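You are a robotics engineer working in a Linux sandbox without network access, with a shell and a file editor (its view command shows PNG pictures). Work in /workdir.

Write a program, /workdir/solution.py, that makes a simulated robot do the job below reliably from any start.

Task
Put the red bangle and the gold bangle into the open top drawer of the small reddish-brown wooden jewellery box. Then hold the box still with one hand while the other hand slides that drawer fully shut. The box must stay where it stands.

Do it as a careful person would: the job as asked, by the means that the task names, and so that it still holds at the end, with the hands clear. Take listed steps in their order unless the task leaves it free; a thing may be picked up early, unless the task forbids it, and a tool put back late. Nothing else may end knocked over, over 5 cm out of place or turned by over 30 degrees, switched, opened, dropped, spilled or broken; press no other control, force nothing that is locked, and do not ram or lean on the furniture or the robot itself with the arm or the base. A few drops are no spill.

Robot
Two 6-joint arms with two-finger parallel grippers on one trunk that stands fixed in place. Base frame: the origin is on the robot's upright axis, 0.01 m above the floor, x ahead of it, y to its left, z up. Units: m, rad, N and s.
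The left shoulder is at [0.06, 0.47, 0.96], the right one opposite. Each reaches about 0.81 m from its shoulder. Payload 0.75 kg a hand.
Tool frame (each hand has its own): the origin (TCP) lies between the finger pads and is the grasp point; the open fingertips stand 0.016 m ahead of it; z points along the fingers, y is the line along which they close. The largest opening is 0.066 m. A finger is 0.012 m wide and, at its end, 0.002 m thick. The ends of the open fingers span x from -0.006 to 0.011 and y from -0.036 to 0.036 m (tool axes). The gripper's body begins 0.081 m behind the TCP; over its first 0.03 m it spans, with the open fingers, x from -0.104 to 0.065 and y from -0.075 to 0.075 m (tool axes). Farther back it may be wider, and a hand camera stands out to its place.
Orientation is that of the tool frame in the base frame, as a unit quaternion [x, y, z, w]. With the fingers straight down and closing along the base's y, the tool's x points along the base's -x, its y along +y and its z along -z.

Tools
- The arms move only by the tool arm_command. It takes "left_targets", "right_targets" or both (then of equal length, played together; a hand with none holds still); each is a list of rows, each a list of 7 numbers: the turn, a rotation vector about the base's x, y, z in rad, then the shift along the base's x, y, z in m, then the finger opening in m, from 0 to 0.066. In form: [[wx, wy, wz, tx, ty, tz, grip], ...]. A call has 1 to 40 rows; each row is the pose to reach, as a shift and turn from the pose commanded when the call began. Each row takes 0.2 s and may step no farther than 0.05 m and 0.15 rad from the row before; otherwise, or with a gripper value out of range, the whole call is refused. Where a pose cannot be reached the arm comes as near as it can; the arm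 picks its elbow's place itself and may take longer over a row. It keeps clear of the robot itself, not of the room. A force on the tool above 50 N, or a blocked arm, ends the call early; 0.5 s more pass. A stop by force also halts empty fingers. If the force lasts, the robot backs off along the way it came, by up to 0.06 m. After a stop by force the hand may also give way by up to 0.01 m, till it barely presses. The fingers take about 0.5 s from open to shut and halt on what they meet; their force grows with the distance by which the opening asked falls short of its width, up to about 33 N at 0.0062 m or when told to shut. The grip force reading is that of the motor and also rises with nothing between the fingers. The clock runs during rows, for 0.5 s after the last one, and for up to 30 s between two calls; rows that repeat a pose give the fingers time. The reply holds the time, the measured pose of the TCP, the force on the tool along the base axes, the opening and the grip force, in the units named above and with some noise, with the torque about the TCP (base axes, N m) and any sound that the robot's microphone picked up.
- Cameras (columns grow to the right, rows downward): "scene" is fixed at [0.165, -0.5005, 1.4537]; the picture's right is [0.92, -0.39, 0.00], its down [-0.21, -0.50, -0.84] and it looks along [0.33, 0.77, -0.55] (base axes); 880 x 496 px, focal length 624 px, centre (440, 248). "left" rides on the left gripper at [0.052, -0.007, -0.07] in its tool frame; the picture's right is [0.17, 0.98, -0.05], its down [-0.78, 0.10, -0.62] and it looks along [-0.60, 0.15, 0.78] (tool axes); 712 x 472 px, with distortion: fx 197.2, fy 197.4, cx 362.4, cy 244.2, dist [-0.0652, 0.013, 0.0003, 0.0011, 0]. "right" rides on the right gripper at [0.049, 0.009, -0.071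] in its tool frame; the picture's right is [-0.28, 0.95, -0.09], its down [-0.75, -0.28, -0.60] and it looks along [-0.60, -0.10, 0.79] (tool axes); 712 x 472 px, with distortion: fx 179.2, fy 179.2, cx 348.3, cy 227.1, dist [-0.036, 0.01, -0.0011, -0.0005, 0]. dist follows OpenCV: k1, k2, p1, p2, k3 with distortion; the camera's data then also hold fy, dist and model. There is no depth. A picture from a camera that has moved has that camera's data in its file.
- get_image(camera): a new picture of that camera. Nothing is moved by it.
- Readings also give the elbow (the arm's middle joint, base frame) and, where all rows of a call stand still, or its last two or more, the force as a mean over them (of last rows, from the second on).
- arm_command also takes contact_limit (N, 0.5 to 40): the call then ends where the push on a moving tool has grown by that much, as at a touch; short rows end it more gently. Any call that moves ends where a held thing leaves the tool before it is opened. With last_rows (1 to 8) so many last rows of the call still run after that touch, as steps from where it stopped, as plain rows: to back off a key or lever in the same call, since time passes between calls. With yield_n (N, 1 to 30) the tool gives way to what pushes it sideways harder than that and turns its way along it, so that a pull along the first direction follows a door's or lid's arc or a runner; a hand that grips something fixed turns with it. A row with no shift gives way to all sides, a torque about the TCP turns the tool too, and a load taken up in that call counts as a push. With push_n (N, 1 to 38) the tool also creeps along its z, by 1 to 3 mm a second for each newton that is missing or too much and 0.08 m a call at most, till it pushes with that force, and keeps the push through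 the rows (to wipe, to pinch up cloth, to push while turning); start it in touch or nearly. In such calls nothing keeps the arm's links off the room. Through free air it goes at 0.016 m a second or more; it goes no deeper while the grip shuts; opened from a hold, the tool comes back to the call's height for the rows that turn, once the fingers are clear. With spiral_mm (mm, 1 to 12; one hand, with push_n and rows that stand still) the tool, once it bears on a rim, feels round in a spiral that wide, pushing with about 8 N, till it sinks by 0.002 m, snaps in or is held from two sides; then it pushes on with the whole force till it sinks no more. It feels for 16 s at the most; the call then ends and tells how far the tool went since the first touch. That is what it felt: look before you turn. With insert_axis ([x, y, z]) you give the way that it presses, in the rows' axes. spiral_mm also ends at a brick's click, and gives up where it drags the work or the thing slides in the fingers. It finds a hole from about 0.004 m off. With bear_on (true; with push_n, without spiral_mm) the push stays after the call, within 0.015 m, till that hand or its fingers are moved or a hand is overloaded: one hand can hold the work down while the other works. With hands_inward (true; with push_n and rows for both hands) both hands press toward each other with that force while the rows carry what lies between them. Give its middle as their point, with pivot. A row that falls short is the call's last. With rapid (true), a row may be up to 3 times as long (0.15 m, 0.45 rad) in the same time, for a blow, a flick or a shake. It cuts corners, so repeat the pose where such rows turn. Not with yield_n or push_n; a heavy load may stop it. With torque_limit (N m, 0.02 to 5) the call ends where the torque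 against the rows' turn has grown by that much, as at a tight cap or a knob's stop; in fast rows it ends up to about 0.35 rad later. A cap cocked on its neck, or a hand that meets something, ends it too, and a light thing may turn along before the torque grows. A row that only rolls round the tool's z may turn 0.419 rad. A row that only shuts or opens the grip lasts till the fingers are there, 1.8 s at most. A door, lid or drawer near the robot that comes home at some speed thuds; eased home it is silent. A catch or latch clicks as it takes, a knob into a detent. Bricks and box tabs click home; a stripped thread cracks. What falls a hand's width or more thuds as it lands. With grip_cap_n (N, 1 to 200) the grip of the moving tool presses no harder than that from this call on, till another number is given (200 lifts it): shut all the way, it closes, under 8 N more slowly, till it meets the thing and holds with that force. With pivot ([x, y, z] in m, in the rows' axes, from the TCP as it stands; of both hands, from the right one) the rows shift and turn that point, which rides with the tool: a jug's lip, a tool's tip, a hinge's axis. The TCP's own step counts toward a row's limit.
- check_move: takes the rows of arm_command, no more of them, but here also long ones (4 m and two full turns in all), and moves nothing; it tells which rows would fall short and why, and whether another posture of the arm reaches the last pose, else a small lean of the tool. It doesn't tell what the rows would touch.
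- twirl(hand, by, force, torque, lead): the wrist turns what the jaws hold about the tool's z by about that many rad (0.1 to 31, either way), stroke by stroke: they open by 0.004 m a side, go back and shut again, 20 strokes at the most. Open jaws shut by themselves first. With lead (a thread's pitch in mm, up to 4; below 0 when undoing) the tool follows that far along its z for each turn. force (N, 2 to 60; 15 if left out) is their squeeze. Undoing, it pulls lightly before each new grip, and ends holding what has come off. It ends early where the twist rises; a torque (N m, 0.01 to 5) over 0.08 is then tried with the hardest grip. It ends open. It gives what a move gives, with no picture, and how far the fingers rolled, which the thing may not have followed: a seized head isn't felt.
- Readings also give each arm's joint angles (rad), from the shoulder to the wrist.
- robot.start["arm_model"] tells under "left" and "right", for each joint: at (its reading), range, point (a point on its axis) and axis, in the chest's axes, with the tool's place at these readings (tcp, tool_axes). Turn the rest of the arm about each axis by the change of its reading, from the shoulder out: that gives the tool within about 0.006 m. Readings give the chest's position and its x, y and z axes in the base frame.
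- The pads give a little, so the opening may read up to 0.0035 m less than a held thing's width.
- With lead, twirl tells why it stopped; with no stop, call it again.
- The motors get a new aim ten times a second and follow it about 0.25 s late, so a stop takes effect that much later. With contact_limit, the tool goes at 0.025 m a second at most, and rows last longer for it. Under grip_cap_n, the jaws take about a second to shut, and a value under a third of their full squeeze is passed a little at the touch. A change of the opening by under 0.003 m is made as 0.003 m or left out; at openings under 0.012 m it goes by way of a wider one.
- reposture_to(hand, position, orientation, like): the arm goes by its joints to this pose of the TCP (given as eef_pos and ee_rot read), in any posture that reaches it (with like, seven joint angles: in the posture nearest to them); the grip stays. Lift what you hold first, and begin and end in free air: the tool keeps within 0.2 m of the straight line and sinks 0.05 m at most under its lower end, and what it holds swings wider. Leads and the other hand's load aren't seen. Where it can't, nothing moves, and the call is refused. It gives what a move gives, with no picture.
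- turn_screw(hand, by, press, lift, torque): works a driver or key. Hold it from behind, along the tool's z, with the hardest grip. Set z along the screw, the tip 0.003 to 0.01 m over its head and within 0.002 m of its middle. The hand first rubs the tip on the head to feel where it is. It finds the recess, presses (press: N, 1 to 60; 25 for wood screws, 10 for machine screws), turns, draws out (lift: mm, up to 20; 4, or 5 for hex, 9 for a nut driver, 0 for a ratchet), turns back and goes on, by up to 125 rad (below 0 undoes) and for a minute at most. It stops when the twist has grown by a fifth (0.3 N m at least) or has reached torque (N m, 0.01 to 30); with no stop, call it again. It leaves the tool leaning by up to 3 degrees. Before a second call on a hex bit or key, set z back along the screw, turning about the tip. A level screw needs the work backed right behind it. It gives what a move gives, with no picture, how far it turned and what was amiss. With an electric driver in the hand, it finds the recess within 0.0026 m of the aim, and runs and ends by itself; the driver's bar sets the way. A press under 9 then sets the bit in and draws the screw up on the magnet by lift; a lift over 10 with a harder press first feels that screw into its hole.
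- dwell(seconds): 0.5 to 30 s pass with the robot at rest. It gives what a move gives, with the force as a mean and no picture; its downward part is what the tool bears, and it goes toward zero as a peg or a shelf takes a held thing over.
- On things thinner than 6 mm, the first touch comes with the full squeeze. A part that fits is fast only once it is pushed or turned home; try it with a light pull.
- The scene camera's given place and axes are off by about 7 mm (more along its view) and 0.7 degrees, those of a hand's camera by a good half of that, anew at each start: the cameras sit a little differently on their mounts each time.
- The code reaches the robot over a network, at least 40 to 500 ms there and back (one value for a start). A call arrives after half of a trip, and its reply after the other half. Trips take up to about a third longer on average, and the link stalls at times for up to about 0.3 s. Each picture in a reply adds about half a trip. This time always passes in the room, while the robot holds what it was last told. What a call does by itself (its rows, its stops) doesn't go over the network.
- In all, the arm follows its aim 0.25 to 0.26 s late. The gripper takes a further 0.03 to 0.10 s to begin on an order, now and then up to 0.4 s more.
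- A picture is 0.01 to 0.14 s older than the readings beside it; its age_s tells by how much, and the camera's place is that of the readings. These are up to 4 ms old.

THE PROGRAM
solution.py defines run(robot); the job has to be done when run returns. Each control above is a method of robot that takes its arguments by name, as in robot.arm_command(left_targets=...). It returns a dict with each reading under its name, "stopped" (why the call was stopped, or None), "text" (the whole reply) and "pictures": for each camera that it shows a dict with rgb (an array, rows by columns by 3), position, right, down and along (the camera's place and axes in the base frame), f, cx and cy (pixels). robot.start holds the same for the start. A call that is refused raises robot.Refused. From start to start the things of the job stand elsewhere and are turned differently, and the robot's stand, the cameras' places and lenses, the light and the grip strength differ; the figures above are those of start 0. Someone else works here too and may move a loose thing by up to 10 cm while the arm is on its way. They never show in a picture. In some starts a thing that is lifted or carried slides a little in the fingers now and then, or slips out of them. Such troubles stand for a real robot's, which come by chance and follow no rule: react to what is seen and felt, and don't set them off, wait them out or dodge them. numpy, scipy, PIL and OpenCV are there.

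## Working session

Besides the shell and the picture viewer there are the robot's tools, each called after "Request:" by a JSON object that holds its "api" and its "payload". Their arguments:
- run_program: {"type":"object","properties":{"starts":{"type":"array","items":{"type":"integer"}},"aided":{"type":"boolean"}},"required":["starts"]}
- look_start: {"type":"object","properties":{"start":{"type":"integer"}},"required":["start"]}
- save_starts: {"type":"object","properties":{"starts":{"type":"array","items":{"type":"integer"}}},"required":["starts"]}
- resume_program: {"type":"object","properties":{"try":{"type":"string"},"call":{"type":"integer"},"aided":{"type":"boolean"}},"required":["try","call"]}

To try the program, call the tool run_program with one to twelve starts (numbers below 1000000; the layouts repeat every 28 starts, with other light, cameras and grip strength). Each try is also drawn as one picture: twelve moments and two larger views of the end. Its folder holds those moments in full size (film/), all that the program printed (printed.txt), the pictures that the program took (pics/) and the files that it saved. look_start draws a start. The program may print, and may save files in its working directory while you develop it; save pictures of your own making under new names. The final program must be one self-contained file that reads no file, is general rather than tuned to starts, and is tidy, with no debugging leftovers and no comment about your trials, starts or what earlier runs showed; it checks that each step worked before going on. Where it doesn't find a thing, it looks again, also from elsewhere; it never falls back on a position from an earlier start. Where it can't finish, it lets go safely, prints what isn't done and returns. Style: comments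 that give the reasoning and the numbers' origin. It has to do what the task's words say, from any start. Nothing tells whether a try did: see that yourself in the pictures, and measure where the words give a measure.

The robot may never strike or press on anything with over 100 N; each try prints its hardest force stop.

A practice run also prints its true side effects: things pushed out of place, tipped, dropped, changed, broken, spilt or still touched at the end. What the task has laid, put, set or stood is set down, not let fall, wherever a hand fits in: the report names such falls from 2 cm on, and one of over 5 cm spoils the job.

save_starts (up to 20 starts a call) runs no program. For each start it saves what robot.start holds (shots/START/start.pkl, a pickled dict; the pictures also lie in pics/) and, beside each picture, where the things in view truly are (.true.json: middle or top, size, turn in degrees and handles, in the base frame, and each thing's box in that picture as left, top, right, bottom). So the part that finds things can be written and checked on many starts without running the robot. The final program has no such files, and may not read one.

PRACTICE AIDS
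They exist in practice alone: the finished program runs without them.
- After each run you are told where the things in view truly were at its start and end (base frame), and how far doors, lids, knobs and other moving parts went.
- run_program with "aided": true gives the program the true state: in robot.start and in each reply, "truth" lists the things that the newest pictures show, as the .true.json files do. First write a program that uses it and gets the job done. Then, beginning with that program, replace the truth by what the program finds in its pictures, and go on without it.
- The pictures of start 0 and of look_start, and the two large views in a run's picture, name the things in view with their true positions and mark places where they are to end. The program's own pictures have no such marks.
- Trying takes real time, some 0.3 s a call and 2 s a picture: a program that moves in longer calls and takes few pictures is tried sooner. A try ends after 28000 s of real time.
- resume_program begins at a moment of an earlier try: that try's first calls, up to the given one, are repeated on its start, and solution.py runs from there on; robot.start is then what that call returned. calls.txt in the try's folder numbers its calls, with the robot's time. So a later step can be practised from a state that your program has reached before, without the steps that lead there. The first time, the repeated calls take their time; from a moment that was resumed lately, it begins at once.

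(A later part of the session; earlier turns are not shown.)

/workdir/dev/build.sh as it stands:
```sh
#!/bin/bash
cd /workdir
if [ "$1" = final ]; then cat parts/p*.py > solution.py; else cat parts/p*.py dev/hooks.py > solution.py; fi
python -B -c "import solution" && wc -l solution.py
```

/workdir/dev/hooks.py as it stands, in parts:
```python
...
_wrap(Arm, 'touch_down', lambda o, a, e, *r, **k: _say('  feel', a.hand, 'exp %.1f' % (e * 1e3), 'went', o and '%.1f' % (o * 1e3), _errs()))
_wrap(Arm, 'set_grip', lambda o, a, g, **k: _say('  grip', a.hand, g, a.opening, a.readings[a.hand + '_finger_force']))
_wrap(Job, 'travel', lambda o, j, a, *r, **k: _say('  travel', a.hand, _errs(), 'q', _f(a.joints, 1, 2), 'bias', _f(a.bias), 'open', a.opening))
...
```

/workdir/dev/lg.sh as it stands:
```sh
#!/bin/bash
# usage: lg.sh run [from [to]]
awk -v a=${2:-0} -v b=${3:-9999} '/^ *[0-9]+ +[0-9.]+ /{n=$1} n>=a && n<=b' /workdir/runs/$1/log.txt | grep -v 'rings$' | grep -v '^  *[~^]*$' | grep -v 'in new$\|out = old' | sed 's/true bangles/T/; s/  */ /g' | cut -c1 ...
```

```bash
cd /workdir && sed -i "s/lambda o, a, g, \*\*k: _say('  grip'/lambda o, a, g, *r, **k: _say('  grip'/" dev/hooks.py && dev/build.sh && cat parts/p8_task.py
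```

```text
1968 solution.py
# ---------------------------------------------------------------- the job

HOLD_FORCE = 11      # N on the box's top; a much harder press drags the box sideways
SHUT_WITHIN = 0.004  # what a close picture can tell of the drawer's travel
PADS_GIVE = 0.003    # fingers that close farther on the tube have it only by their very ends
SLID = 0.0015        # the fingers close by this much when the tube slides toward their ends


class Job:
    """The steps of the job. Each raises Failed if it did not work, and can be begun anew."""

    def __init__(self, robot):
        self.world = World(robot)
        self.arms = list(self.world.arms.values())
        self.looked_from = []
        self.lookouts = itertools.cycle([(0, None), *itertools.product((0.7, 0.3, 1.1), self.arms)])
        self.box_views = {arm: 0 for arm in self.arms}
        self.grasp = self.carried = None
        self.stowed = set()
        self.drawer_shut = False

    # Getting about and looking

    def travel(self, arm, goal, held=None):
        arm.follow(Planner(self.world, arm).route(goal, held), 0.025)

    def park(self, arm):
        arm.back_out()
        if norm(arm.joints - arm.home) > 0.2:
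            self.travel(arm, arm.home)
        arm.regain_command()

    def look_at(self, arm, targets):
        self.park(self.world.other(arm))
        self.travel(arm, Planner(self.world, arm).viewpoint(targets, self.looked_from))
        view = self.world.look(arm.hand)
        self.looked_from.append(view.eye)
        self.box_views[arm] += view.shows_box
        return view

    def nearest_arm(self, point):
        return min(self.arms, key=lambda arm: norm(arm.shoulder - point))

    def find_box(self):
        """With both hands at home, out of the scene camera's way, looks for the box; failing
        that, with each hand's camera turned toward the work in steps."""
        world = self.world
        for arm in self.arms:
            arm.regain_command()
            arm.follow(np.linspace(arm.joints, arm.home, 200), 0.03)
        for heading, arm in itertools.islice(self.lookouts, 7):
            if arm:  # folded back, with the fingers pointing over the work
                lookout = (heading * arm.inward, -0.7, 1.9, 0, 0.75, 0)
                arm.follow(np.linspace(arm.joints, lookout, 200), 0.03)
            view = world.picture(arm.hand if arm else "scene")
            if world.search_box(view) and world.study(view).shows_box:
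                return
        world.box = None
        raise Failed("the jewellery box is nowhere in sight")

    def survey(self):
        """Each hand looks at its side of the table, from a safe distance, until it has seen the
        box twice. That fixes the box's size and shows how each hand is bent."""
        for arm, radius in itertools.product(self.arms, (0.33, 0.22, 0.2, 0.2)):
            if self.box_views[arm] < 2:
                places = self.world.table_places(0.03)
                places = places[norm(places - self.world.box.origin) < radius]
                near = norm(places - arm.shoulder)
                self.look_at(arm, places[near < np.median(near)])
        if not all(self.box_views.values()):
            self.clear_hands()
            self.world.box = None
            raise Failed("the hands' cameras don't show the box where it should be")

    def find_bangle(self, colour):
        """Where the bangle lies. If that isn't known, looks in turn at what is not yet seen."""
        world = self.world
        unseen = np.vstack([world.open_places(0.025), world.tray_places(0.04)[:3]])
        for _ in range(10):
            if colour in world.bangles or len(unseen) == 0:
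                break
            spot = unseen[norm(unseen - world.box.world((0, -0.1, 0.08))).argmin()]
            view = self.look_at(self.nearest_arm(spot), unseen[norm(unseen - spot) < 0.2])
            missed = ~world.sees(view, unseen)[1] | (norm(unseen - view.eye) > 0.5)
            unseen = unseen[missed & (norm(unseen - spot) > 0.04)]
        if colour not in world.bangles:
            raise Failed(f"the {colour} bangle is nowhere in sight")
        return world.bangles[colour]

    # The bangles

    def slot_wishes(self, colour):
        """The cost of each slot for this bangle: it is to leave the other one a good place."""
        world = self.world
        other = next((ring for name, ring in world.bangles.items() if name != colour), None)
        if other is None:
            return slot_costs() + 2 * (SLOTS[:, 0] == 0)
        if world.in_tray(other):
            return slot_costs(world.box.local(other.centre)[0])
        left_over = {x: plan_transfer(world, other, slot_costs(x))[0] for x in set(SLOTS[:, 0])}
        return slot_costs() + [min(left_over[x], 20) + (x == 0) for x in SLOTS[:, 0]]

    def approach(self, colour, grasp):
        """Brings the open fingers just above the bangle, looking twice on the way. Returns
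        False if it no longer lies there."""
        world, arm, planned = self.world, grasp.arm, self.world.bangles[colour]
        self.park(world.other(arm))
        arm.grip = PINCH_OPEN
        self.travel(arm, arm.solve(grasp.position + grasp.way_out, grasp.axes))
        for height in (1.3 * SKIM, STANDOFF):
            del world.bangles[colour]
            seen = world.look(arm.hand).bangles.get(colour)
            if seen is None or norm(seen.centre - planned.centre) > 0.015:
                arm.back_out()
                return False
            grasp.position = seen.centre - grasp.axes @ grasp.held.centre
            arm.glide(grasp.position + height * UP, grasp.axes)
        return True

    def sink_and_close(self, arm, level, opening, press=0.0):
        height = (fingertip(arm) - self.world.box.world(level * UP))[2]
        went = arm.touch_down(max(height, 0), 0.015)
        if went is None or went < height - 0.012:
            raise Failed("the fingertips did not meet the table")
        arm.set_grip(opening, press)

    def pinch(self, colour, grasp):
        """Takes the tube as deep as can be, with the fingertips on the table, and lifts it."""
        world, arm = self.world, grasp.arm
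        level = world.box.level_under(grasp.position)
        for press in (0.003, 0.006, 0.009):
            self.sink_and_close(arm, level, NEARLY_SHUT)
            self.sink_and_close(arm, level, 0, press)
            if not arm.holds_tube or arm.opening > 2 * TUBE_RADIUS * world.box.scale - PADS_GIVE:
                break
        self.check_grip(arm, colour)
        self.grasp, self.carried, width = grasp, colour, arm.opening
        world.touched(arm, fingertip(arm), level)
        grasp.position = arm.pose()[0]
        self.see_held(grasp, shift=0.003, tilt=0.02)  # it still lies flat
        arm.back_out(lift=STANDOFF)
        self.check_grip(arm, colour)
        if arm.opening < width - SLID:
            raise Failed(f"the {colour} bangle slides in the fingers")

    @staticmethod
    def check_grip(arm, colour):
        if not arm.holds_tube:
            raise Failed(f"the fingers don't hold the {colour} bangle")

    def see_held(self, grasp, shift, tilt):
        """Notes how the bangle sits in the fingers. Returns whether the box was seen as well."""
        view = self.world.picture(grasp.arm.hand)
        self.world.measure_box(view)
        position, axes = grasp.arm.pose()
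        ring = Ring(position + axes @ grasp.held.centre, axes @ grasp.held.axes)
        ring, score, _ = refine_ring(view, self.world.box, ring, fingertip(grasp.arm), shift, tilt)
        if score > 0.4:
            grasp.held = Ring((ring.centre - position) @ axes, axes.T @ ring.axes)
        return view.shows_box

    def lay_down(self, path, axes):
        """Lowers the held bangle along the path until it touches, lets go and backs out."""
        arm = self.grasp.arm
        for position in path[:-1]:
            arm.glide(position, axes, step=0.008)
        gap = arm.pose()[0][2] - path[-1][2]
        went = arm.touch_down(gap, 0.02, firmness=0.0015)
        if went is None or went < gap - 0.012:
            raise Failed("the bangle did not come to rest where it should")
        arm.set_grip(NEARLY_SHUT)
        self.world.expected[self.carried] = placed(*arm.pose(), self.grasp.held.centre)[0]
        self.grasp = None
        arm.back_out(lift=0.016)

    def put_in(self, colour, grasp, wishes):
        """Carries the bangle over the drawer, looks at both from there, and lays it in."""
        arm = grasp.arm
        for look in range(4):
            sure = look > 0 and self.see_held(grasp, shift=0.0015, tilt=0.1)
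            self.check_grip(arm, colour)
            _, path, axes = Planner(self.world, arm).best_set_down(grasp.held, wishes, arm.joints)
            if path is None:
                raise Failed(f"the {colour} bangle cannot go into the drawer as it is held")
            above = arm.solve(path[0], axes)
            if sure and norm((above - arm.joints) * LEVER) < 0.1:
                break
            self.travel(arm, above, grasp.held)
        self.lay_down(path, axes)

    def put_on_table(self, grasp):
        """Lays the held bangle down, with the hand in the pose of this grasp."""
        arm = grasp.arm
        arm.back_out()
        self.travel(arm, arm.solve(grasp.position + grasp.way_out, grasp.axes), grasp.held)
        self.lay_down([grasp.position + height * UP for height in (SKIM, 0)], grasp.axes)

    def stow(self, colour):
        """Goes on until a picture shows this bangle in the drawer."""
        world = self.world
        for _ in range(6):
            ring = self.find_bangle(colour)
            if world.in_tray(ring):
                self.stowed.add(colour)
                return
            wishes = self.slot_wishes(colour)
            grasp, elsewhere = plan_transfer(world, ring, wishes)[1], None
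            if grasp is None:
                _, grasp, elsewhere = plan_relay(world, ring, wishes)
            if grasp is None:
                del world.bangles[colour]  # a new look may show it better
                raise Failed(f"no hand can take the {colour} bangle to the drawer")
            if not self.approach(colour, grasp):
                continue
            del world.bangles[colour]
            self.pinch(colour, grasp)
            if elsewhere:
                self.put_on_table(elsewhere)
            else:
                self.put_in(colour, grasp, wishes)
            world.loosen(BOX, NUDGED)
            world.look(grasp.arm.hand)
        raise Failed(f"the hand did not get hold of the {colour} bangle")

    # The drawer

    def bring_to(self, arm, point, axes, way):
        """Brings the shut fingertips just before a point of the box, by a look from close by.
        Returns the gap that is left."""
        def before(distance):
            return touching_at(self.world.box.world(point), axes, way) - distance * way

        arm.grip = 0
        self.travel(arm, arm.solve(before(0.03), axes))
        self.world.measure_box(self.world.picture(arm.hand))
        arm.glide(before(STANDOFF), axes)
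        return (before(0) - arm.pose()[0]) @ way

    @staticmethod
    def push_home(arm, way, stroke):
        """Pushes until the drawer stops, about `stroke` ahead, or a knob's length earlier if the
        fingers bear on that. Short steps at the end ease it home and keep the push on the shut
        drawer to a few newtons."""
        near = max(stroke - 0.024, 0)
        depths = np.r_[np.linspace(0, near, 2 + int(near / 0.012))[1:-1],
                       np.arange(near, stroke + 0.03, 0.0015)]
        pushes, firmness = [], [0]
        for went, stuck, push in arm.creep(way, depths):
            # A soft arm shows the stop by lagging, a stiff one by the force it reads.
            pushes.append(push)
            firmness.append(stuck / 0.004 + (push - np.median(pushes[-9:])) / 6.5)
            stopped = went > near and np.mean(firmness[-2:]) > 1
            if stopped or stuck > 0.012 or went > stroke + 0.012:
                return

    def shut_drawer(self):
        """One hand presses on the box's top while the other pushes; then a look at the front."""
        world = self.world
        (holder, top, hold_axes), (pusher, front, push_axes) = plan_closing(world)
        self.park(pusher)
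        gap = self.bring_to(holder, top, hold_axes, -UP)
        way = world.box.axes[:, 1]
        stroke = self.bring_to(pusher, front, push_axes, way) + world.box.travel * world.box.scale
        if holder.touch_down(gap, 0.012, firmness=0.008, force=HOLD_FORCE) is None:
            raise Failed("the holding hand did not meet the box's top")
        start = pusher.pose()[0]
        try:
            self.push_home(pusher, way, stroke)
        finally:
            world.drawer_pushed(stroke - (pusher.pose()[0] - start) @ way)
        pusher.back_out()
        face = world.box.world(grid((-0.1, 0.1), (-0.08, -0.06), KNOB_Z, 0.01))
        self.drawer_shut = (any(self.look_at(pusher, face).shows_box for _ in range(3))
                            and world.box.travel < SHUT_WITHIN)
        if not self.drawer_shut:
            raise Failed("the drawer is not seen to be shut")

    # All of it

    def clear_hands(self):
        """Lays back what is held and brings both hands home."""
        if self.grasp and self.grasp.arm.holds_tube:
            self.put_on_table(self.grasp)
        self.grasp = None
        for arm in self.arms:
            if arm.grip == 0 and arm.opening > 0.002:  # shut on something that isn't a bangle
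                arm.set_grip(PINCH_OPEN)
            arm.back_out()
        for arm in self.arms:
            self.park(arm)

    def go_on(self):
        """Does whatever is not yet done."""
        world = self.world
        if world.box:  # a step has failed, so things may have moved
            self.clear_hands()
            world.loosen(BOX, 4 * NUDGED)
        if not world.box or not world.look("scene").shows_box:
            self.find_box()
            self.box_views = dict.fromkeys(self.arms, 0)
        self.survey()
        for colour in COLOURS:
            if colour not in self.stowed:
                self.stow(colour)
        if not self.drawer_shut:
            self.shut_drawer()
        self.clear_hands()

    def undone(self):
        return ([f"the {colour} bangle is not in the drawer" for colour in COLOURS
                 if colour not in self.stowed] + ["the drawer is not shut"] * (not self.drawer_shut))


def run(robot):
    job = Job(robot)
    for step in [job.go_on] * 8 + [job.clear_hands] * 3:
        try:
            step()
            break
        except (Failed, robot.Refused) as trouble:
            print("Trouble:", trouble)
    print("Not done: " + "; ".join(job.undone()) if job.undone() else "Done.")
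```

```bash
cd /workdir && cat parts/p1_base.py parts/p5_arm.py
```

```text
"""Put two bangles into the open top drawer of a jewellery box, hold the box, shut the drawer.

Seeing.   A block model of the box is fitted to the edges in every picture. One Kalman filter
          holds the box's pose and size together with the pose errors of the three cameras, so
          each picture of the box also tells where that hand truly is. Bangles are found as
          rings on the plane on which the box stands.
Planning. Grasps, set-downs, viewpoints and the two closing poses are chosen among sampled
          poses by reach and by clearance from the box, the table, the other arm and all
          places that were not seen to be empty.
Moving.   The arms are soft and their joints have play, and the force reading is mostly
          friction. So the play is taken up joint by joint, and a touch is known by the
          measured position no longer following the command.
"""
import functools
import itertools
from dataclasses import dataclass

import cv2
import numpy as np
from scipy import ndimage
from scipy.sparse import csgraph
from scipy.spatial import KDTree
from scipy.spatial.transform import Rotation

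HANDS = ("left", "right")
UP = np.array([0.0, 0.0, 1.0])


class Failed(Exception):
    """A step did not work; the text says which."""


# ---------------------------------------------------------------- small geometry

def turn(vector):
    """Rotation matrix (or matrices) of a rotation vector (or vectors)."""
    return Rotation.from_rotvec(vector).as_matrix()


def turn_of(matrix):
    return Rotation.from_matrix(matrix).as_rotvec()


def about(axis, angle):
    """Rotation about the axis "x", "y" or "z"; the angle may be an array."""
    return turn(np.multiply.outer(angle, np.eye(3)["xyz".index(axis)]))


def turned(axes, vectors):
    """Each vector turned by its own matrix."""
    return np.einsum("...ij,...j->...i", axes, vectors)


def placed(position, axes, points):
    """The same points carried to one pose or to many."""
    return position[..., None, :] + points @ np.swapaxes(axes, -1, -2)


def norm(vectors):
    return np.sqrt(np.einsum("...i,...i->...", vectors, vectors))


def unit(vectors):
    return vectors / (norm(vectors)[..., None] + 1e-12)


def ramp(value, zero, one):
    """0 at `zero`, 1 at `one`, straight in between and level beyond."""
    return np.clip((value - zero) / (one - zero), 0.0, 1.0)


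def first(items):
    return items[0]


def combinations(*choices):
    """All combinations of the choices, as one array per choice."""
    return np.array(list(itertools.product(*choices)), float).T


def circle(count):
    """Unit vectors round the z axis."""
    angle = np.arange(count) * 2 * np.pi / count
    return np.stack([np.cos(angle), np.sin(angle), np.zeros(count)], -1)


def block_distance(points, low, high):
    """Distance of points from an upright block, below zero inside it."""
    x, y, z = (np.maximum(low[i] - points[..., i], points[..., i] - high[i]) for i in range(3))
    outside = np.sqrt(np.maximum(x, 0) ** 2 + np.maximum(y, 0) ** 2 + np.maximum(z, 0) ** 2)
    return outside + np.minimum(np.maximum(np.maximum(x, y), z), 0)


def block_entry(eye, points, low, high):
    """For each point and block: the share of the way from the eye at which the line of sight
    enters the block, infinite if it never does."""
    enter, leave = -np.inf, np.inf
    for i in range(3):
        way = points[:, i, None] - eye[i] + 1e-12
        one, two = (low[:, i] - eye[i]) / way, (high[:, i] - eye[i]) / way
        enter = np.maximum(enter, np.minimum(one, two))
        leave = np.minimum(leave, np.maximum(one, two))
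    return np.where((enter < leave) & (enter > 0), enter, np.inf)


# ---------------------------------------------------------------- the arms

# Joints, from the shoulder out: heading, lean of the upper arm, bend of the elbow, roll of the
# forearm, pitch of the wrist, twist of the hand. Each trails its command by its play and droops
# by its sag. Both were fitted to commands and readings: rad, and rad per metre of reach.
PLAY = np.array([(0.004, 0.006, 0.006, 0.004, 0.005, 0.004), (0, 0.03, 0, 0, 0, 0)])
SAG = np.array([(0, -0.002, 0.004, 0, 0, 0), (0, 0.058, 0.01, 0, 0, 0)])
# Plans keep this far from the joints' stops, so that corrections and the above have room.
RESERVE = np.array([0.1, 0.04, 0.12, 0.15, 0.05, 0.04])


class Arm:
    """One arm: its geometry, where it truly is, and moves that allow for its softness."""

    def __init__(self, robot, readings, hand):
        self.robot, self.readings, self.hand = robot, readings, hand
        model = readings["arm_model"][hand]
        points = np.array([model["point"][i] for i in (1, 3, 5)] + [model["tcp"]])
        links = np.diff(points, axis=0)
        self.shoulder = points[0] + readings["chest position"]
        self.lengths = norm(links)
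        # The left arm mirrors the right. The upper arm has a kink, so a reading of zero at the
        # elbow is not a straight arm. The third reading belongs to no joint.
        mirror = np.sign(model["axis"][0][2])
        kink = model["at"][3] - np.arccos(unit(links[0]) @ unit(links[1]))
        self.signs = np.array([mirror, 1, 1, mirror, 1, mirror])
        self.zero = np.array([0, kink, -kink, 0, 0, 0])
        self.stops = np.delete(model["range"], 2, 0).T + self.zero + [[0.02], [-0.02]]
        # One posture only: elbow up, wrist bent down, neither of them quite straight.
        self.stops[0, [2, 4]] = 0.12, 0.1
        self.joint_error, self.tool_error = np.zeros(6), np.zeros(6)
        self.command, self.command_known = self.joints, False
        self.side, self.bias = np.zeros(6), np.zeros(6)
        self.grip, self.trail, self.held_up_at = WIDE_OPEN, [], []
        position, axes = self.forward(self.joints)[:2]
        self.camera = Camera(readings["pictures"][hand])
        self.eye = (self.camera.position - position) @ axes
        self.eye_axes = axes.T @ self.camera.axes
        # At home the arm is over the robot's own stand, the hand as high as it starts.
        self.inward = -np.sign(self.shoulder[1])
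        self.home = np.array([1.3 * self.inward, -0.2, 1.44, 0, 1.9, 0])

    @property
    def joints(self):
        return np.delete(self.readings[self.hand + "_joint angles"], 2) * self.signs + self.zero

    @property
    def opening(self):
        return self.readings[self.hand + "_opening"]

    @property
    def holds_tube(self):
        return self.grip == 0 and 0.002 < self.opening < 0.013  # it is 8 mm thick; the pads give

    def forward(self, joints):
        """The tool's position and axes, the elbow and the wrist, as the robot reckons them."""
        heading, lean, bend, roll, pitch, twist = np.moveaxis(joints, -1, 0)
        upper = about("z", heading) @ about("y", lean)
        fore = upper @ about("y", bend)
        axes = fore @ about("z", roll) @ about("y", pitch) @ about("z", twist)
        elbow = self.shoulder + self.lengths[0] * upper[..., 2]
        wrist = elbow + self.lengths[1] * fore[..., 2]
        return wrist + self.lengths[2] * axes[..., 2], axes, elbow, wrist

    def pose(self, joints=None):
        """Where the tool truly is, by the errors that pictures and touches have shown."""
        joints = self.joints if joints is None else joints
        position, axes = self.forward(joints + self.joint_error)[:2]
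        return position + axes @ self.tool_error[3:], axes @ turn(self.tool_error[:3])

    def solve(self, position, axes):
        """The joints for a true pose. Out of reach, the elbow comes out straight."""
        axes = axes @ turn(-self.tool_error[:3])
        wrist = position - axes @ (self.tool_error[3:] + self.lengths[2] * UP) - self.shoulder
        x, y, z = np.moveaxis(wrist, -1, 0)
        upper, fore = self.lengths[:2]
        bend = np.arccos(np.clip((norm(wrist) ** 2 - upper ** 2 - fore ** 2) / (2 * upper * fore),
                                 -1, 1))
        heading = np.arctan2(y, x)
        lean = (np.arctan2(np.hypot(x, y), z)
                - np.arctan2(fore * np.sin(bend), upper + fore * np.cos(bend)))
        rest = about("y", -lean - bend) @ about("z", -heading) @ axes
        return np.stack([heading, lean, bend, np.arctan2(rest[..., 1, 2], rest[..., 0, 2]),
                         np.arccos(np.clip(rest[..., 2, 2], -1, 1)),
                         np.arctan2(rest[..., 2, 1], -rest[..., 2, 0])], -1) - self.joint_error

    def heading_to(self, points):
        return np.arctan2(points[..., 1] - self.shoulder[1], points[..., 0] - self.shoulder[0])

    def outline(self, opening):
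        return hand_outline(opening, tuple(self.eye))

    def parts(self):
        """The convex parts of the hand and then of the two links, where they are now."""
        position, axes, elbow, wrist = self.forward(self.joints)
        corners = 0.035 * combinations((-1, 1), (-1, 1), (-1, 1)).T
        return ([placed(position, axes, part) for part in self.outline(self.opening)]
                + [np.vstack([end + corners, elbow + corners]) for end in (self.shoulder, wrist)])

    def send(self, rows):
        held = self.holds_tube
        reply = self.robot.arm_command(**{self.hand + "_targets": np.asarray(rows).tolist()})
        self.readings.update(reply)
        trouble = reply["stopped"] or next((key for key in reply if "out of reach" in key), None)
        if trouble:
            self.command, self.command_known = self.joints + self.lead(self.joints), False
            if held and not self.holds_tube:
                raise Failed(f"the bangle slipped out of the {self.hand} hand")
            self.held_up_at.append(self.joints)
            raise Failed(f"the {self.hand} arm stopped: {trouble}")

    def set_grip(self, opening, press=0.0):
        """Eases off what the fingertips touch, so that they can slide, and moves them. The
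        command stays `press` metres too low."""
        position, axes = self.pose()
        self.follow(self.solve(position - press * UP, axes)[None], 0.012, touching=True)
        self.grip = opening
        self.send([[0, 0, 0, 0, 0, 0, opening]])

    def regain_command(self):
        """Rows count from the commanded pose, which no reading tells. At the start and after a
        stop it is set anew, in free air, by the one call that takes an absolute pose."""
        if self.command_known:
            return
        position, axes = self.forward(self.joints)[:2]
        command = self.joints
        try:
            self.readings.update(self.robot.reposture_to(
                hand=self.hand, position=position.tolist(),
                orientation=Rotation.from_matrix(axes).as_quat().tolist(),
                like=self.readings[self.hand + "_joint angles"]))
        except self.robot.Refused:
            return  # the estimate is a centimetre off at most, and `follow` learns that
        self.command, self.command_known, self.bias = command, True, np.zeros(6)

    def lead(self, joints):
        """How far the command must lie from the joints for them to come to rest there."""
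        reach = self.lengths[:2] @ np.sin([joints[1], joints[1] + joints[2]])
        return (1, abs(reach)) @ PLAY * self.side - (1, reach) @ SAG + self.bias

    def follow(self, path, step, touching=False):
        """Runs through closely spaced joint poses, `step` metres a row."""
        commands = [self.command]
        for joints, change in zip(path, np.diff(path, axis=0, prepend=path[:1])):
            # A joint that turns back has its play taken up within its first 0.006 rad.
            self.side = np.clip(self.side + change / 0.003, -1, 1)
            commands.append(np.clip(joints + self.lead(joints), *self.stops))
        position, axes = self.forward(np.array(commands))[:2]
        turning = norm(turn_of(axes[1:] @ np.swapaxes(axes[:-1], 1, 2)))
        rows = np.maximum(norm(np.diff(position, axis=0)) / step, turning / 0.12) + 1e-9
        rows = np.r_[0, np.cumsum(rows)]
        even = np.linspace(0, rows[-1], 2 + int(rows[-1]))[1:]
        commands = np.stack([np.interp(even, rows, joint) for joint in np.transpose(commands)], 1)
        # 24 rows of 0.12 rad stay under the half turn at which a rotation vector flips.
        for part in np.array_split(commands, 1 + (len(commands) - 1) // 24):
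            start, start_axes = self.forward(self.command)[:2]
            position, axes = self.forward(part)[:2]
            self.send(np.c_[turn_of(axes @ start_axes.T), position - start,
                            np.full(len(part), self.grip)])
            self.command = part[-1]
        if not touching:
            lag = self.command - self.lead(self.joints) - self.joints
            if norm(self.pose(self.joints + lag)[0] - self.pose()[0]) > 0.03:
                raise Failed(f"something holds the {self.hand} arm back")
            self.bias = np.clip(self.bias + 0.6 * lag, -0.03, 0.03)

    def line(self, start, position, axes):
        """Joint poses along the straight line from the joints `start` to a pose."""
        here, here_axes = self.pose(start)
        twist = turn_of(axes @ here_axes.T)
        share = np.linspace(0, 1, 3 + int(norm(position - here) / 0.001 + norm(twist) / 0.005))
        return self.solve(here + np.outer(share, position - here),
                          turn(np.outer(share, twist)) @ here_axes)

    def glide(self, position, axes, step=0.012):
        """Goes straight to a pose through free air, and corrects what is left over."""
        self.trail.append(self.joints)
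        bias = self.bias
        for allowed in (0.003, 0.0045, 0.0055):
            self.follow(self.line(self.joints, position, axes), step)
            if norm(self.pose()[0] - position) < allowed:
                return
        self.bias = bias
        self.held_up_at.append(self.joints)
        raise Failed(f"something is in the {self.hand} hand's way")

    def back_out(self, lift=0.0):
        """Rises by `lift`, then retraces the short moves that led into a tight spot."""
        stations, self.trail = self.trail[::-1], []
        if lift:
            position, axes = self.pose()
            stations = [self.solve(position + lift * UP, axes)] + [
                joints for joints in stations if self.pose(joints)[0][2] > position[2] + lift]
        if stations:
            self.follow(np.vstack([self.line(one, *self.pose(two))
                                   for one, two in zip([self.joints] + stations, stations)]), 0.01)

    def creep(self, way, depths):
        """Commands the hand to these depths along `way`, one by one. After each it yields how far
        the hand has truly gone, how long it has been stuck (m), and the force read against it."""
        self.trail.append(self.joints)
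        start, axes = self.pose()
        aim, went, stuck = self.joints, 0.0, 0.0
        for depth, step in zip(depths, np.diff(depths, prepend=0)):
            path = self.line(aim, start + way * depth, axes)
            self.follow(path, 0.006, touching=True)
            aim, gain = path[-1], (self.pose()[0] - start) @ way - went
            went += gain
            stuck = max(stuck + 0.75 * step - gain, 0)  # in free air this drains away again
            yield went, stuck, -way @ self.readings[self.hand + "_wrist_force"]

    def touch_down(self, gap, beyond, firmness=0.003, force=-np.inf):
        """Sinks until the hand rests on what is expected `gap` below, and the force read has
        grown by `force`. Returns how far it sank, or None if it met nothing."""
        pushes = []
        for went, stuck, push in self.creep(-UP, np.arange(0.003, gap + beyond + 0.05, 0.003)):
            pushes.append(push)
            # Each millimetre stuck presses with about 1 N, at full stretch with 0.25 N.
            pressing = push - np.median(pushes[:3]) > force or stuck > 0.028
            # Friction too stalls the arm for a moment, so a stop that comes early has to last.
            if pressing and stuck > firmness + 0.004 * (went < gap - 0.006):
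                return went
            if went > gap + beyond:
                break
        return None
```

Request:
{"api": "run_program", "payload": {"starts": [28,31,47,54,32,33,34,35], "aided": true}}

```text
start 28: the program ran to its end; ended at 223 s after 133 calls; force stops 0; side effects: none; picture: runs/016_start28/film.png
truly, at the start (base frame, m): bangle middle [0.465, 0.284, 0.759], turned 166.0 degrees; jewels drawer4 top [0.517, 0.094, 0.902], turned -33.0 degrees; bangle middle [0.591, -0.025, 0.759], turned 76.0 degrees; jewelry chest middle [0.572, 0.179, 0.851], turned -33.0 degrees; jewelry chest top drawer middle [0.508, 0.08, 0.909], slid to 0.0977 (shut 0.0, open 0.098); finger ring middle [0.448, 0.09, 0.905], turned -33.0 degrees; finger ring middle [0.488, 0.065, 0.905], turned -34.0 degrees; finger ring middle [0.531, 0.044, 0.905], turned -30.0 degrees; jewelry chest third drawer middle [0.561, 0.162, 0.867], slid to 0.0 (shut 0.0, open 0.098); jewelry chest second drawer middle [0.561, 0.162, 0.824], slid to 0.0 (shut 0.0, open 0.098)
truly, at the end (base frame, m): bangle middle [0.547, 0.211, 0.906], turned -163.0 degrees; jewels drawer4 top [0.571, 0.177, 0.902], turned -33.0 degrees; bangle middle [0.612, 0.175, 0.906], turned 70.0 degrees; jewelry chest middle [0.572, 0.179, 0.851], turned -33.0 degrees; jewelry chest top drawer middle [0.561, 0.162, 0.909], slid to 0.0 (shut 0.0, open 0.098)
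truly, parts that move: jewelry chest top drawer slides from 0 (shut) to 98 (open) mm: 97.7 at the start, 0 to 97.7 on the way, 0 at the end; jewelry chest third drawer slides from 0 (shut) to 98 (open) mm: 0 at the start, 0 to 0 on the way, 0 at the end; jewelry chest second drawer slides from 0 (shut) to 98 (open) mm: 0 at the start, 0 to 0 on the way, 0 at the end; jewelry chest bottom drawer slides from 0 (shut) to 98 (open) mm: 0 at the start, 0 to 0 on the way, 0 at the end; bureau top left drawer slides from 0 (shut) to 316 (open) mm: 0 at the start, 0 to 0 on the way, 0 at the end; bureau middle left drawer slides from 0 (shut) to 316 (open) mm: 0 at the start, 0 to 0 on the way, 0 at the end; bureau top centre drawer slides from 0 (shut) to 316 (open) mm: 0 at the start, 0 to 0 on the way, 0 at the end

start 31: the program ran to its end; ended at 261 s after 164 calls; force stops 0; side effects: none; picture: runs/016_start31/film.png
truly, at the start (base frame, m): bangle middle [0.365, 0.13, 0.754], turned 144.0 degrees; jewels drawer4 top [0.519, -0.024, 0.895], turned -45.0 degrees; bangle middle [0.529, -0.086, 0.754], turned 133.0 degrees; jewelry chest middle [0.588, 0.044, 0.845], turned -45.0 degrees; jewelry chest top drawer middle [0.507, -0.036, 0.902], slid to 0.0945 (shut 0.0, open 0.097); finger ring middle [0.451, -0.013, 0.898], turned -45.0 degrees; finger ring middle [0.484, -0.046, 0.898], turned -46.0 degrees; finger ring middle [0.521, -0.076, 0.898], turned -42.0 degrees; jewelry chest third drawer middle [0.574, 0.03, 0.86], slid to 0.0 (shut 0.0, open 0.097); jewelry chest second drawer middle [0.574, 0.03, 0.818], slid to 0.0 (shut 0.0, open 0.097); alarm clock middle [0.557, 0.248, 0.822], turned -99.0 degrees
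truly, at the end (base frame, m): bangle middle [0.629, 0.024, 0.899], turned 146.0 degrees; bangle middle [0.576, 0.077, 0.899], turned 145.0 degrees; jewelry chest middle [0.588, 0.044, 0.845], turned -45.0 degrees; jewelry chest top drawer middle [0.574, 0.03, 0.902], slid to 0.0 (shut 0.0, open 0.097)
truly, parts that move: jewelry chest top drawer slides from 0 (shut) to 97 (open) mm: 94.5 at the start, -0 to 94.5 on the way, 0 at the end; jewelry chest third drawer slides from 0 (shut) to 97 (open) mm: 0 at the start, 0 to 0 on the way, 0 at the end; jewelry chest second drawer slides from 0 (shut) to 97 (open) mm: 0 at the start, 0 to 0 on the way, 0 at the end; jewelry chest bottom drawer slides from 0 (shut) to 97 (open) mm: 0 at the start, 0 to 0 on the way, 0 at the end; bureau top left drawer slides from 0 (shut) to 312 (open) mm: 0 at the start, 0 to 0 on the way, 0 at the end; bureau middle left drawer slides from 0 (shut) to 312 (open) mm: 0 at the start, 0 to 0 on the way, 0 at the end; bureau top centre drawer slides from 0 (shut) to 312 (open) mm: 0 at the start, 0 to 0 on the way, 0 at the end

start 47: the program ran to its end; ended at 270 s after 166 calls; force stops 0; side effects: none; picture: runs/016_start47/film.png
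truly, at the start (base frame, m): bangle middle [0.472, -0.15, 0.748], turned 55.0 degrees; jewels drawer4 top [0.426, -0.294, 0.887], turned -93.0 degrees; bangle middle [0.448, -0.478, 0.748], turned 116.0 degrees; jewelry chest middle [0.521, -0.299, 0.837], turned -93.0 degrees; jewelry chest top drawer middle [0.409, -0.293, 0.894], slid to 0.093 (shut 0.0, open 0.095); finger ring middle [0.39, -0.331, 0.89], turned -90.0 degrees; finger ring middle [0.387, -0.284, 0.89], turned -94.0 degrees; finger ring middle [0.388, -0.238, 0.89], turned -93.0 degrees; jewelry chest second drawer middle [0.502, -0.298, 0.811], slid to 0.0 (shut 0.0, open 0.095); jewelry chest bottom drawer middle [0.502, -0.298, 0.77], slid to 0.0 (shut 0.0, open 0.095)
truly, at the end (base frame, m): bangle middle [0.536, -0.337, 0.891], turned 140.0 degrees; jewels drawer4 top [0.519, -0.299, 0.887], turned -93.0 degrees; bangle middle [0.537, -0.26, 0.891], turned 110.0 degrees; jewelry chest middle [0.522, -0.299, 0.837], turned -93.0 degrees; jewelry chest top drawer middle [0.502, -0.298, 0.894], slid to 0.0 (shut 0.0, open 0.095)
truly, parts that move: jewelry chest top drawer slides from 0 (shut) to 95 (open) mm: 93 at the start, 0 to 93 on the way, 0 at the end; jewelry chest second drawer slides from 0 (shut) to 95 (open) mm: 0 at the start, 0 to 0 on the way, 0 at the end; jewelry chest bottom drawer slides from 0 (shut) to 95 (open) mm: 0 at the start, 0 to 0 on the way, 0 at the end; bureau top left drawer slides from 0 (shut) to 307 (open) mm: 0 at the start, 0 to 0 on the way, 0 at the end; jewelry chest third drawer slides from 0 (shut) to 95 (open) mm: 0 at the start, 0 to 0 on the way, 0 at the end; bureau middle left drawer slides from 0 (shut) to 307 (open) mm: 0 at the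 start, 0 to 0 on the way, 0 at the end; bureau top centre drawer slides from 0 (shut) to 307 (open) mm: 0 at the start, 0 to 0 on the way, 0 at the end; bureau middle centre drawer slides from 0 (shut) to 307 (open) mm: 0 at the start, 0 to 0 on the way, 0 at the end

start 54: the program ran to its end; ended at 275 s after 167 calls; force stops 0; side effects: none; picture: runs/016_start54/film.png
truly, at the start (base frame, m): bangle middle [0.414, 0.205, 0.759], turned -67.0 degrees; jewels drawer4 top [0.49, -0.038, 0.898], turned -42.0 degrees; bangle middle [0.544, -0.154, 0.759], turned -168.0 degrees; jewelry chest middle [0.555, 0.033, 0.848], turned -42.0 degrees; jewelry chest top drawer middle [0.479, -0.051, 0.905], slid to 0.0934 (shut 0.0, open 0.095); finger ring middle [0.457, -0.062, 0.901], turned -43.0 degrees; finger ring middle [0.495, -0.089, 0.901], turned -39.0 degrees; jewelry chest third drawer middle [0.542, 0.018, 0.863], slid to 0.0 (shut 0.0, open 0.095); jewelry chest second drawer middle [0.542, 0.018, 0.822], slid to 0.0 (shut 0.0, open 0.095); alarm clock middle [0.517, 0.277, 0.826], turned -94.0 degrees; jewelry chest bottom drawer middle [0.542, 0.018, 0.78], slid to 0.0 (shut 0.0, open 0.095)
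truly, at the end (base frame, m): bangle middle [0.536, 0.071, 0.902], turned -65.0 degrees; bangle middle [0.596, 0.02, 0.902], turned 169.0 degrees; jewelry chest middle [0.555, 0.033, 0.848], turned -42.0 degrees; jewelry chest top drawer middle [0.542, 0.018, 0.905], slid to 0.0 (shut 0.0, open 0.095)
truly, parts that move: jewelry chest top drawer slides from 0 (shut) to 95 (open) mm: 93.4 at the start, -0 to 93.4 on the way, 0 at the end; jewelry chest third drawer slides from 0 (shut) to 95 (open) mm: 0 at the start, 0 to 0 on the way, 0 at the end; jewelry chest second drawer slides from 0 (shut) to 95 (open) mm: 0 at the start, 0 to 0 on the way, 0 at the end; jewelry chest bottom drawer slides from 0 (shut) to 95 (open) mm: 0 at the start, 0 to 0 on the way, 0 at the end; bureau top left drawer slides from 0 (shut) to 309 (open) mm: 0 at the start, 0 to 0 on the way, 0 at the end; bureau middle left drawer slides from 0 (shut) to 309 (open) mm: 0 at the start, 0 to 0 on the way, 0 at the end; bureau top centre drawer slides from 0 (shut) to 309 (open) mm: 0 at the start, 0 to 0 on the way, 0 at the end

start 32: the program ran to its end; ended at 240 s after 141 calls; force stops 0; side effects: none; picture: runs/016_start32/film.png
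truly, at the start (base frame, m): bangle middle [0.553, 0.245, 0.835], turned -146.0 degrees; jewels drawer4 top [0.519, 0.018, 0.991], turned -86.0 degrees; bangle middle [0.513, -0.188, 0.835], turned 121.0 degrees; jewelry chest middle [0.626, 0.025, 0.935], turned -86.0 degrees; jewelry chest top drawer middle [0.5, 0.017, 0.998], slid to 0.1039 (shut 0.0, open 0.106); television middle [0.708, -0.599, 1.081], turned -88.0 degrees
truly, at the end (base frame, m): bangle middle [0.639, 0.07, 0.995], turned -165.0 degrees; bangle middle [0.645, -0.02, 0.995], turned 111.0 degrees; jewelry chest middle [0.627, 0.026, 0.935], turned -87.0 degrees; jewelry chest top drawer middle [0.604, 0.025, 0.998], slid to 0.0 (shut 0.0, open 0.106)
truly, parts that move: jewelry chest top drawer slides from 0 (shut) to 106 (open) mm: 103.9 at the start, -0 to 104 on the way, 0 at the end; jewelry chest third drawer slides from 0 (shut) to 106 (open) mm: 0 at the start, 0 to 0 on the way, 0 at the end; jewelry chest second drawer slides from 0 (shut) to 106 (open) mm: 0 at the start, 0 to 0 on the way, 0 at the end; jewelry chest bottom drawer slides from 0 (shut) to 106 (open) mm: 0 at the start, 0 to 0 on the way, 0 at the end; bureau top left drawer slides from 0 (shut) to 344 (open) mm: 0 at the start, 0 to 0 on the way, 0 at the end; bureau top centre drawer slides from 0 (shut) to 344 (open) mm: 0 at the start, 0 to 0 on the way, 0 at the end

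start 33: the program ran to its end; ended at 223 s after 138 calls; force stops 0; side effects: none; picture: runs/016_start33/film.png
truly, at the start (base frame, m): bangle middle [0.325, 0.112, 0.829], turned 76.0 degrees; jewels drawer4 top [0.543, -0.081, 0.983], turned -43.0 degrees; bangle middle [0.606, -0.238, 0.829], turned 110.0 degrees; jewelry chest middle [0.617, -0.003, 0.928], turned -43.0 degrees; jewelry chest top drawer middle [0.53, -0.095, 0.99], slid to 0.1046 (shut 0.0, open 0.105); finger ring middle [0.547, -0.137, 0.986], turned -40.0 degrees
truly, at the end (base frame, m): bangle middle [0.599, 0.04, 0.987], turned 35.0 degrees; bangle middle [0.658, -0.018, 0.987], turned 111.0 degrees; jewelry chest middle [0.617, -0.003, 0.928], turned -43.0 degrees; jewelry chest top drawer middle [0.602, -0.018, 0.99], slid to 0.0 (shut 0.0, open 0.105)
truly, parts that move: jewelry chest top drawer slides from 0 (shut) to 105 (open) mm: 104.6 at the start, -0 to 104.6 on the way, 0 at the end; jewelry chest second drawer slides from 0 (shut) to 105 (open) mm: 0 at the start, 0 to 0 on the way, 0 at the end; jewelry chest bottom drawer slides from 0 (shut) to 105 (open) mm: 0 at the start, 0 to 0 on the way, 0 at the end; bureau top left drawer slides from 0 (shut) to 339 (open) mm: 0 at the start, 0 to 0 on the way, 0 at the end; jewelry chest third drawer slides from 0 (shut) to 105 (open) mm: 0 at the start, 0 to 0 on the way, 0 at the end; bureau top centre drawer slides from 0 (shut) to 339 (open) mm: 0 at the start, 0 to 0 on the way, 0 at the end

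start 34: the program ran to its end; ended at 215 s after 142 calls; force stops 0; side effects: none; picture: runs/016_start34/film.png
truly, at the start (base frame, m): bangle middle [0.285, 0.143, 0.778], turned 173.0 degrees; jewels drawer4 top [0.471, -0.117, 0.923], turned -38.0 degrees; bangle middle [0.629, -0.207, 0.778], turned 93.0 degrees; jewelry chest middle [0.533, -0.038, 0.871], turned -38.0 degrees; jewelry chest top drawer middle [0.46, -0.131, 0.93], slid to 0.0974 (shut 0.0, open 0.1); finger ring middle [0.4, -0.115, 0.926], turned -38.0 degrees; finger ring middle [0.438, -0.144, 0.926], turned -39.0 degrees; finger ring middle [0.48, -0.17, 0.926], turned -35.0 degrees; jewelry chest third drawer middle [0.52, -0.054, 0.887], slid to 0.0 (shut 0.0, open 0.1); jewelry chest second drawer middle [0.52, -0.054, 0.844], slid to 0.0 (shut 0.0, open 0.1); jewelry chest bottom drawer middle [0.52, -0.054, 0.8], slid to 0.0 (shut 0.0, open 0.1)
truly, at the end (base frame, m): bangle middle [0.573, -0.048, 0.927], turned 140.0 degrees; bangle middle [0.511, 0.0, 0.927], turned 63.0 degrees; jewelry chest middle [0.533, -0.038, 0.871], turned -38.0 degrees; jewelry chest top drawer middle [0.52, -0.054, 0.93], slid to 0.0 (shut 0.0, open 0.1)
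truly, parts that move: jewelry chest top drawer slides from 0 (shut) to 100 (open) mm: 97.4 at the start, -0 to 97.4 on the way, 0 at the end; jewelry chest third drawer slides from 0 (shut) to 100 (open) mm: 0 at the start, 0 to 0 on the way, 0 at the end; jewelry chest second drawer slides from 0 (shut) to 100 (open) mm: 0 at the start, 0 to 0 on the way, 0 at the end; jewelry chest bottom drawer slides from 0 (shut) to 100 (open) mm: 0 at the start, 0 to 0 on the way, 0 at the end; bureau top left drawer slides from 0 (shut) to 322 (open) mm: 0 at the start, 0 to 0 on the way, 0 at the end; bureau top centre drawer slides from 0 (shut) to 322 (open) mm: 0 at the start, 0 to 0 on the way, 0 at the end

start 35: the program ran to its end; ended at 207 s after 139 calls; force stops 0; side effects: none; picture: runs/016_start35/film.png
truly, at the start (base frame, m): bangle middle [0.354, 0.121, 0.748], turned -89.0 degrees; jewels drawer4 top [0.546, -0.057, 0.888], turned 1.0 degrees; bangle middle [0.592, -0.198, 0.748], turned 11.0 degrees; jewelry chest middle [0.544, 0.037, 0.838], turned 1.0 degrees; jewelry chest top drawer middle [0.546, -0.074, 0.895], slid to 0.0916 (shut 0.0, open 0.096); finger ring middle [0.492, -0.099, 0.891], turned 1.0 degrees; finger ring middle [0.538, -0.097, 0.891], turned 0.0 degrees; finger ring middle [0.585, -0.091, 0.891], turned 4.0 degrees; jewelry chest third drawer middle [0.545, 0.017, 0.853], slid to 0.0 (shut 0.0, open 0.096); jewelry chest second drawer middle [0.545, 0.017, 0.812], slid to 0.0 (shut 0.0, open 0.096); alarm clock middle [0.537, 0.187, 0.816], turned -84.0 degrees; jewelry chest bottom drawer middle [0.545, 0.017, 0.77], slid to 0.0 (shut 0.0, open 0.096)
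truly, at the end (base frame, m): jewels drawer4 top [0.545, 0.034, 0.888], turned 1.0 degrees; jewelry chest middle [0.544, 0.037, 0.838], turned 1.0 degrees; jewelry chest top drawer middle [0.545, 0.017, 0.895], slid to 0.0 (shut 0.0, open 0.096)
truly, parts that move: jewelry chest top drawer slides from 0 (shut) to 96 (open) mm: 91.6 at the start, -0 to 91.6 on the way, 0 at the end; jewelry chest third drawer slides from 0 (shut) to 96 (open) mm: 0 at the start, 0 to 0 on the way, 0 at the end; jewelry chest second drawer slides from 0 (shut) to 96 (open) mm: 0 at the start, 0 to 0 on the way, 0 at the end; jewelry chest bottom drawer slides from 0 (shut) to 96 (open) mm: 0 at the start, 0 to 0 on the way, 0 at the end; bureau top left drawer slides from 0 (shut) to 310 (open) mm: 0 at the start, 0 to 0 on the way, 0 at the end; bureau middle left drawer slides from 0 (shut) to 310 (open) mm: 0 at the start, 0 to 0 on the way, 0 at the end; bureau top centre drawer slides from 0 (shut) to 310 (open) mm: 0 at the start, 0 to 0 on the way, 0 at the end
```

```bash
cd /workdir && dev/ov.sh 016; cat dev/ov.sh; OMP_NUM_THREADS=1 python dev/t_slip.py '016*' | tail -30
```

```text
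016_start28: 133 223.3 Done.|
016_start31:  72 116.3 !! arm_command stopped in row 13 (right hand): the held thing left the tool; the commanded pose is now the measured one | 72 116.3 the bangle slipped out of the right hand|164 261.3 Done.|
016_start32: 141 240.2 Done.|
016_start33: 138 223.0 Done.|
016_start34: 142 215.0 Done.|
016_start35: 139 207.4 Done.|
016_start47:  32 61.7 the red bangle slides in the fingers|166 269.9 Done.|
016_start54:  68 117.9 the gold bangle slides in the fingers|167 274.4 Done.|
#!/bin/bash
for d in /workdir/runs/$1_start*; do r=$(basename $d); echo "$r: $(W=130 /workdir/dev/lg.sh $r | grep 'PRINT\|!!\|REFUSED' | sed 's/PRINT //; s/Trouble: //' | tr '\n' '|')"; done
16  28 r l tilt  29 lean   1 F33 d-o 1.3 1.3 T24 [3] 
16  28 g r tilt  38 lean   2 F33 d-o 0.9 2.9 T20 [8] 
16  31 r r tilt  30 lean   1 F27 d-o 0.8 0.8 T20 [1] 
16  31 g r tilt  45 lean  -1 F27 d-o 1.2 1.2 T4  SLIP
16  31 g r tilt  38 lean  -1 F27 d-o 1.6 1.6 T25 [4] 
16  32 r l tilt -28 lean   0 F32 d-o 1.8 1.8 T23 [5] 
16  32 g r tilt  39 lean   0 F31 d-o 0.5 0.5 T25 [2] 
16  33 r r tilt  30 lean  -0 F25 d-o 1.6 2.3 T20 [1] 
16  33 g r tilt  39 lean   1 F24 d-o 1.3 1.3 T25 [1] 
16  34 r r tilt -28 lean  -0 F27 d-o 0.9 1.1 T25 [0] 
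16  34 g r tilt -29 lean  -0 F27 d-o 2.1 2.3 T22 [2] 
16  35 r r tilt  30 lean   1 F29 d-o 1.7 1.5 T18 [4] 
16  35 g r tilt  29 lean  -0 F29 d-o 0.9 1.2 T17 [2] 
16  47 r r tilt  28 lean  -1 F33 d-o 1.3 2.8 T15  
16  47 r r tilt  29 lean  -2 F33 d-o 1.3 1.6 T22 [6] 
16  47 g r tilt  17 lean   0 F33 d-o 1.3 2.2 T23 [1] 
16  54 r l tilt  17 lean   1 F33 d-o 1.3 1.3 T20 [2] 
16  54 g r tilt  38 lean   3 F33 d-o 0.9 3.7 T16  
16  54 g r tilt  29 lean   1 F33 d-o 2.1 2.3 T22 [0] 
```

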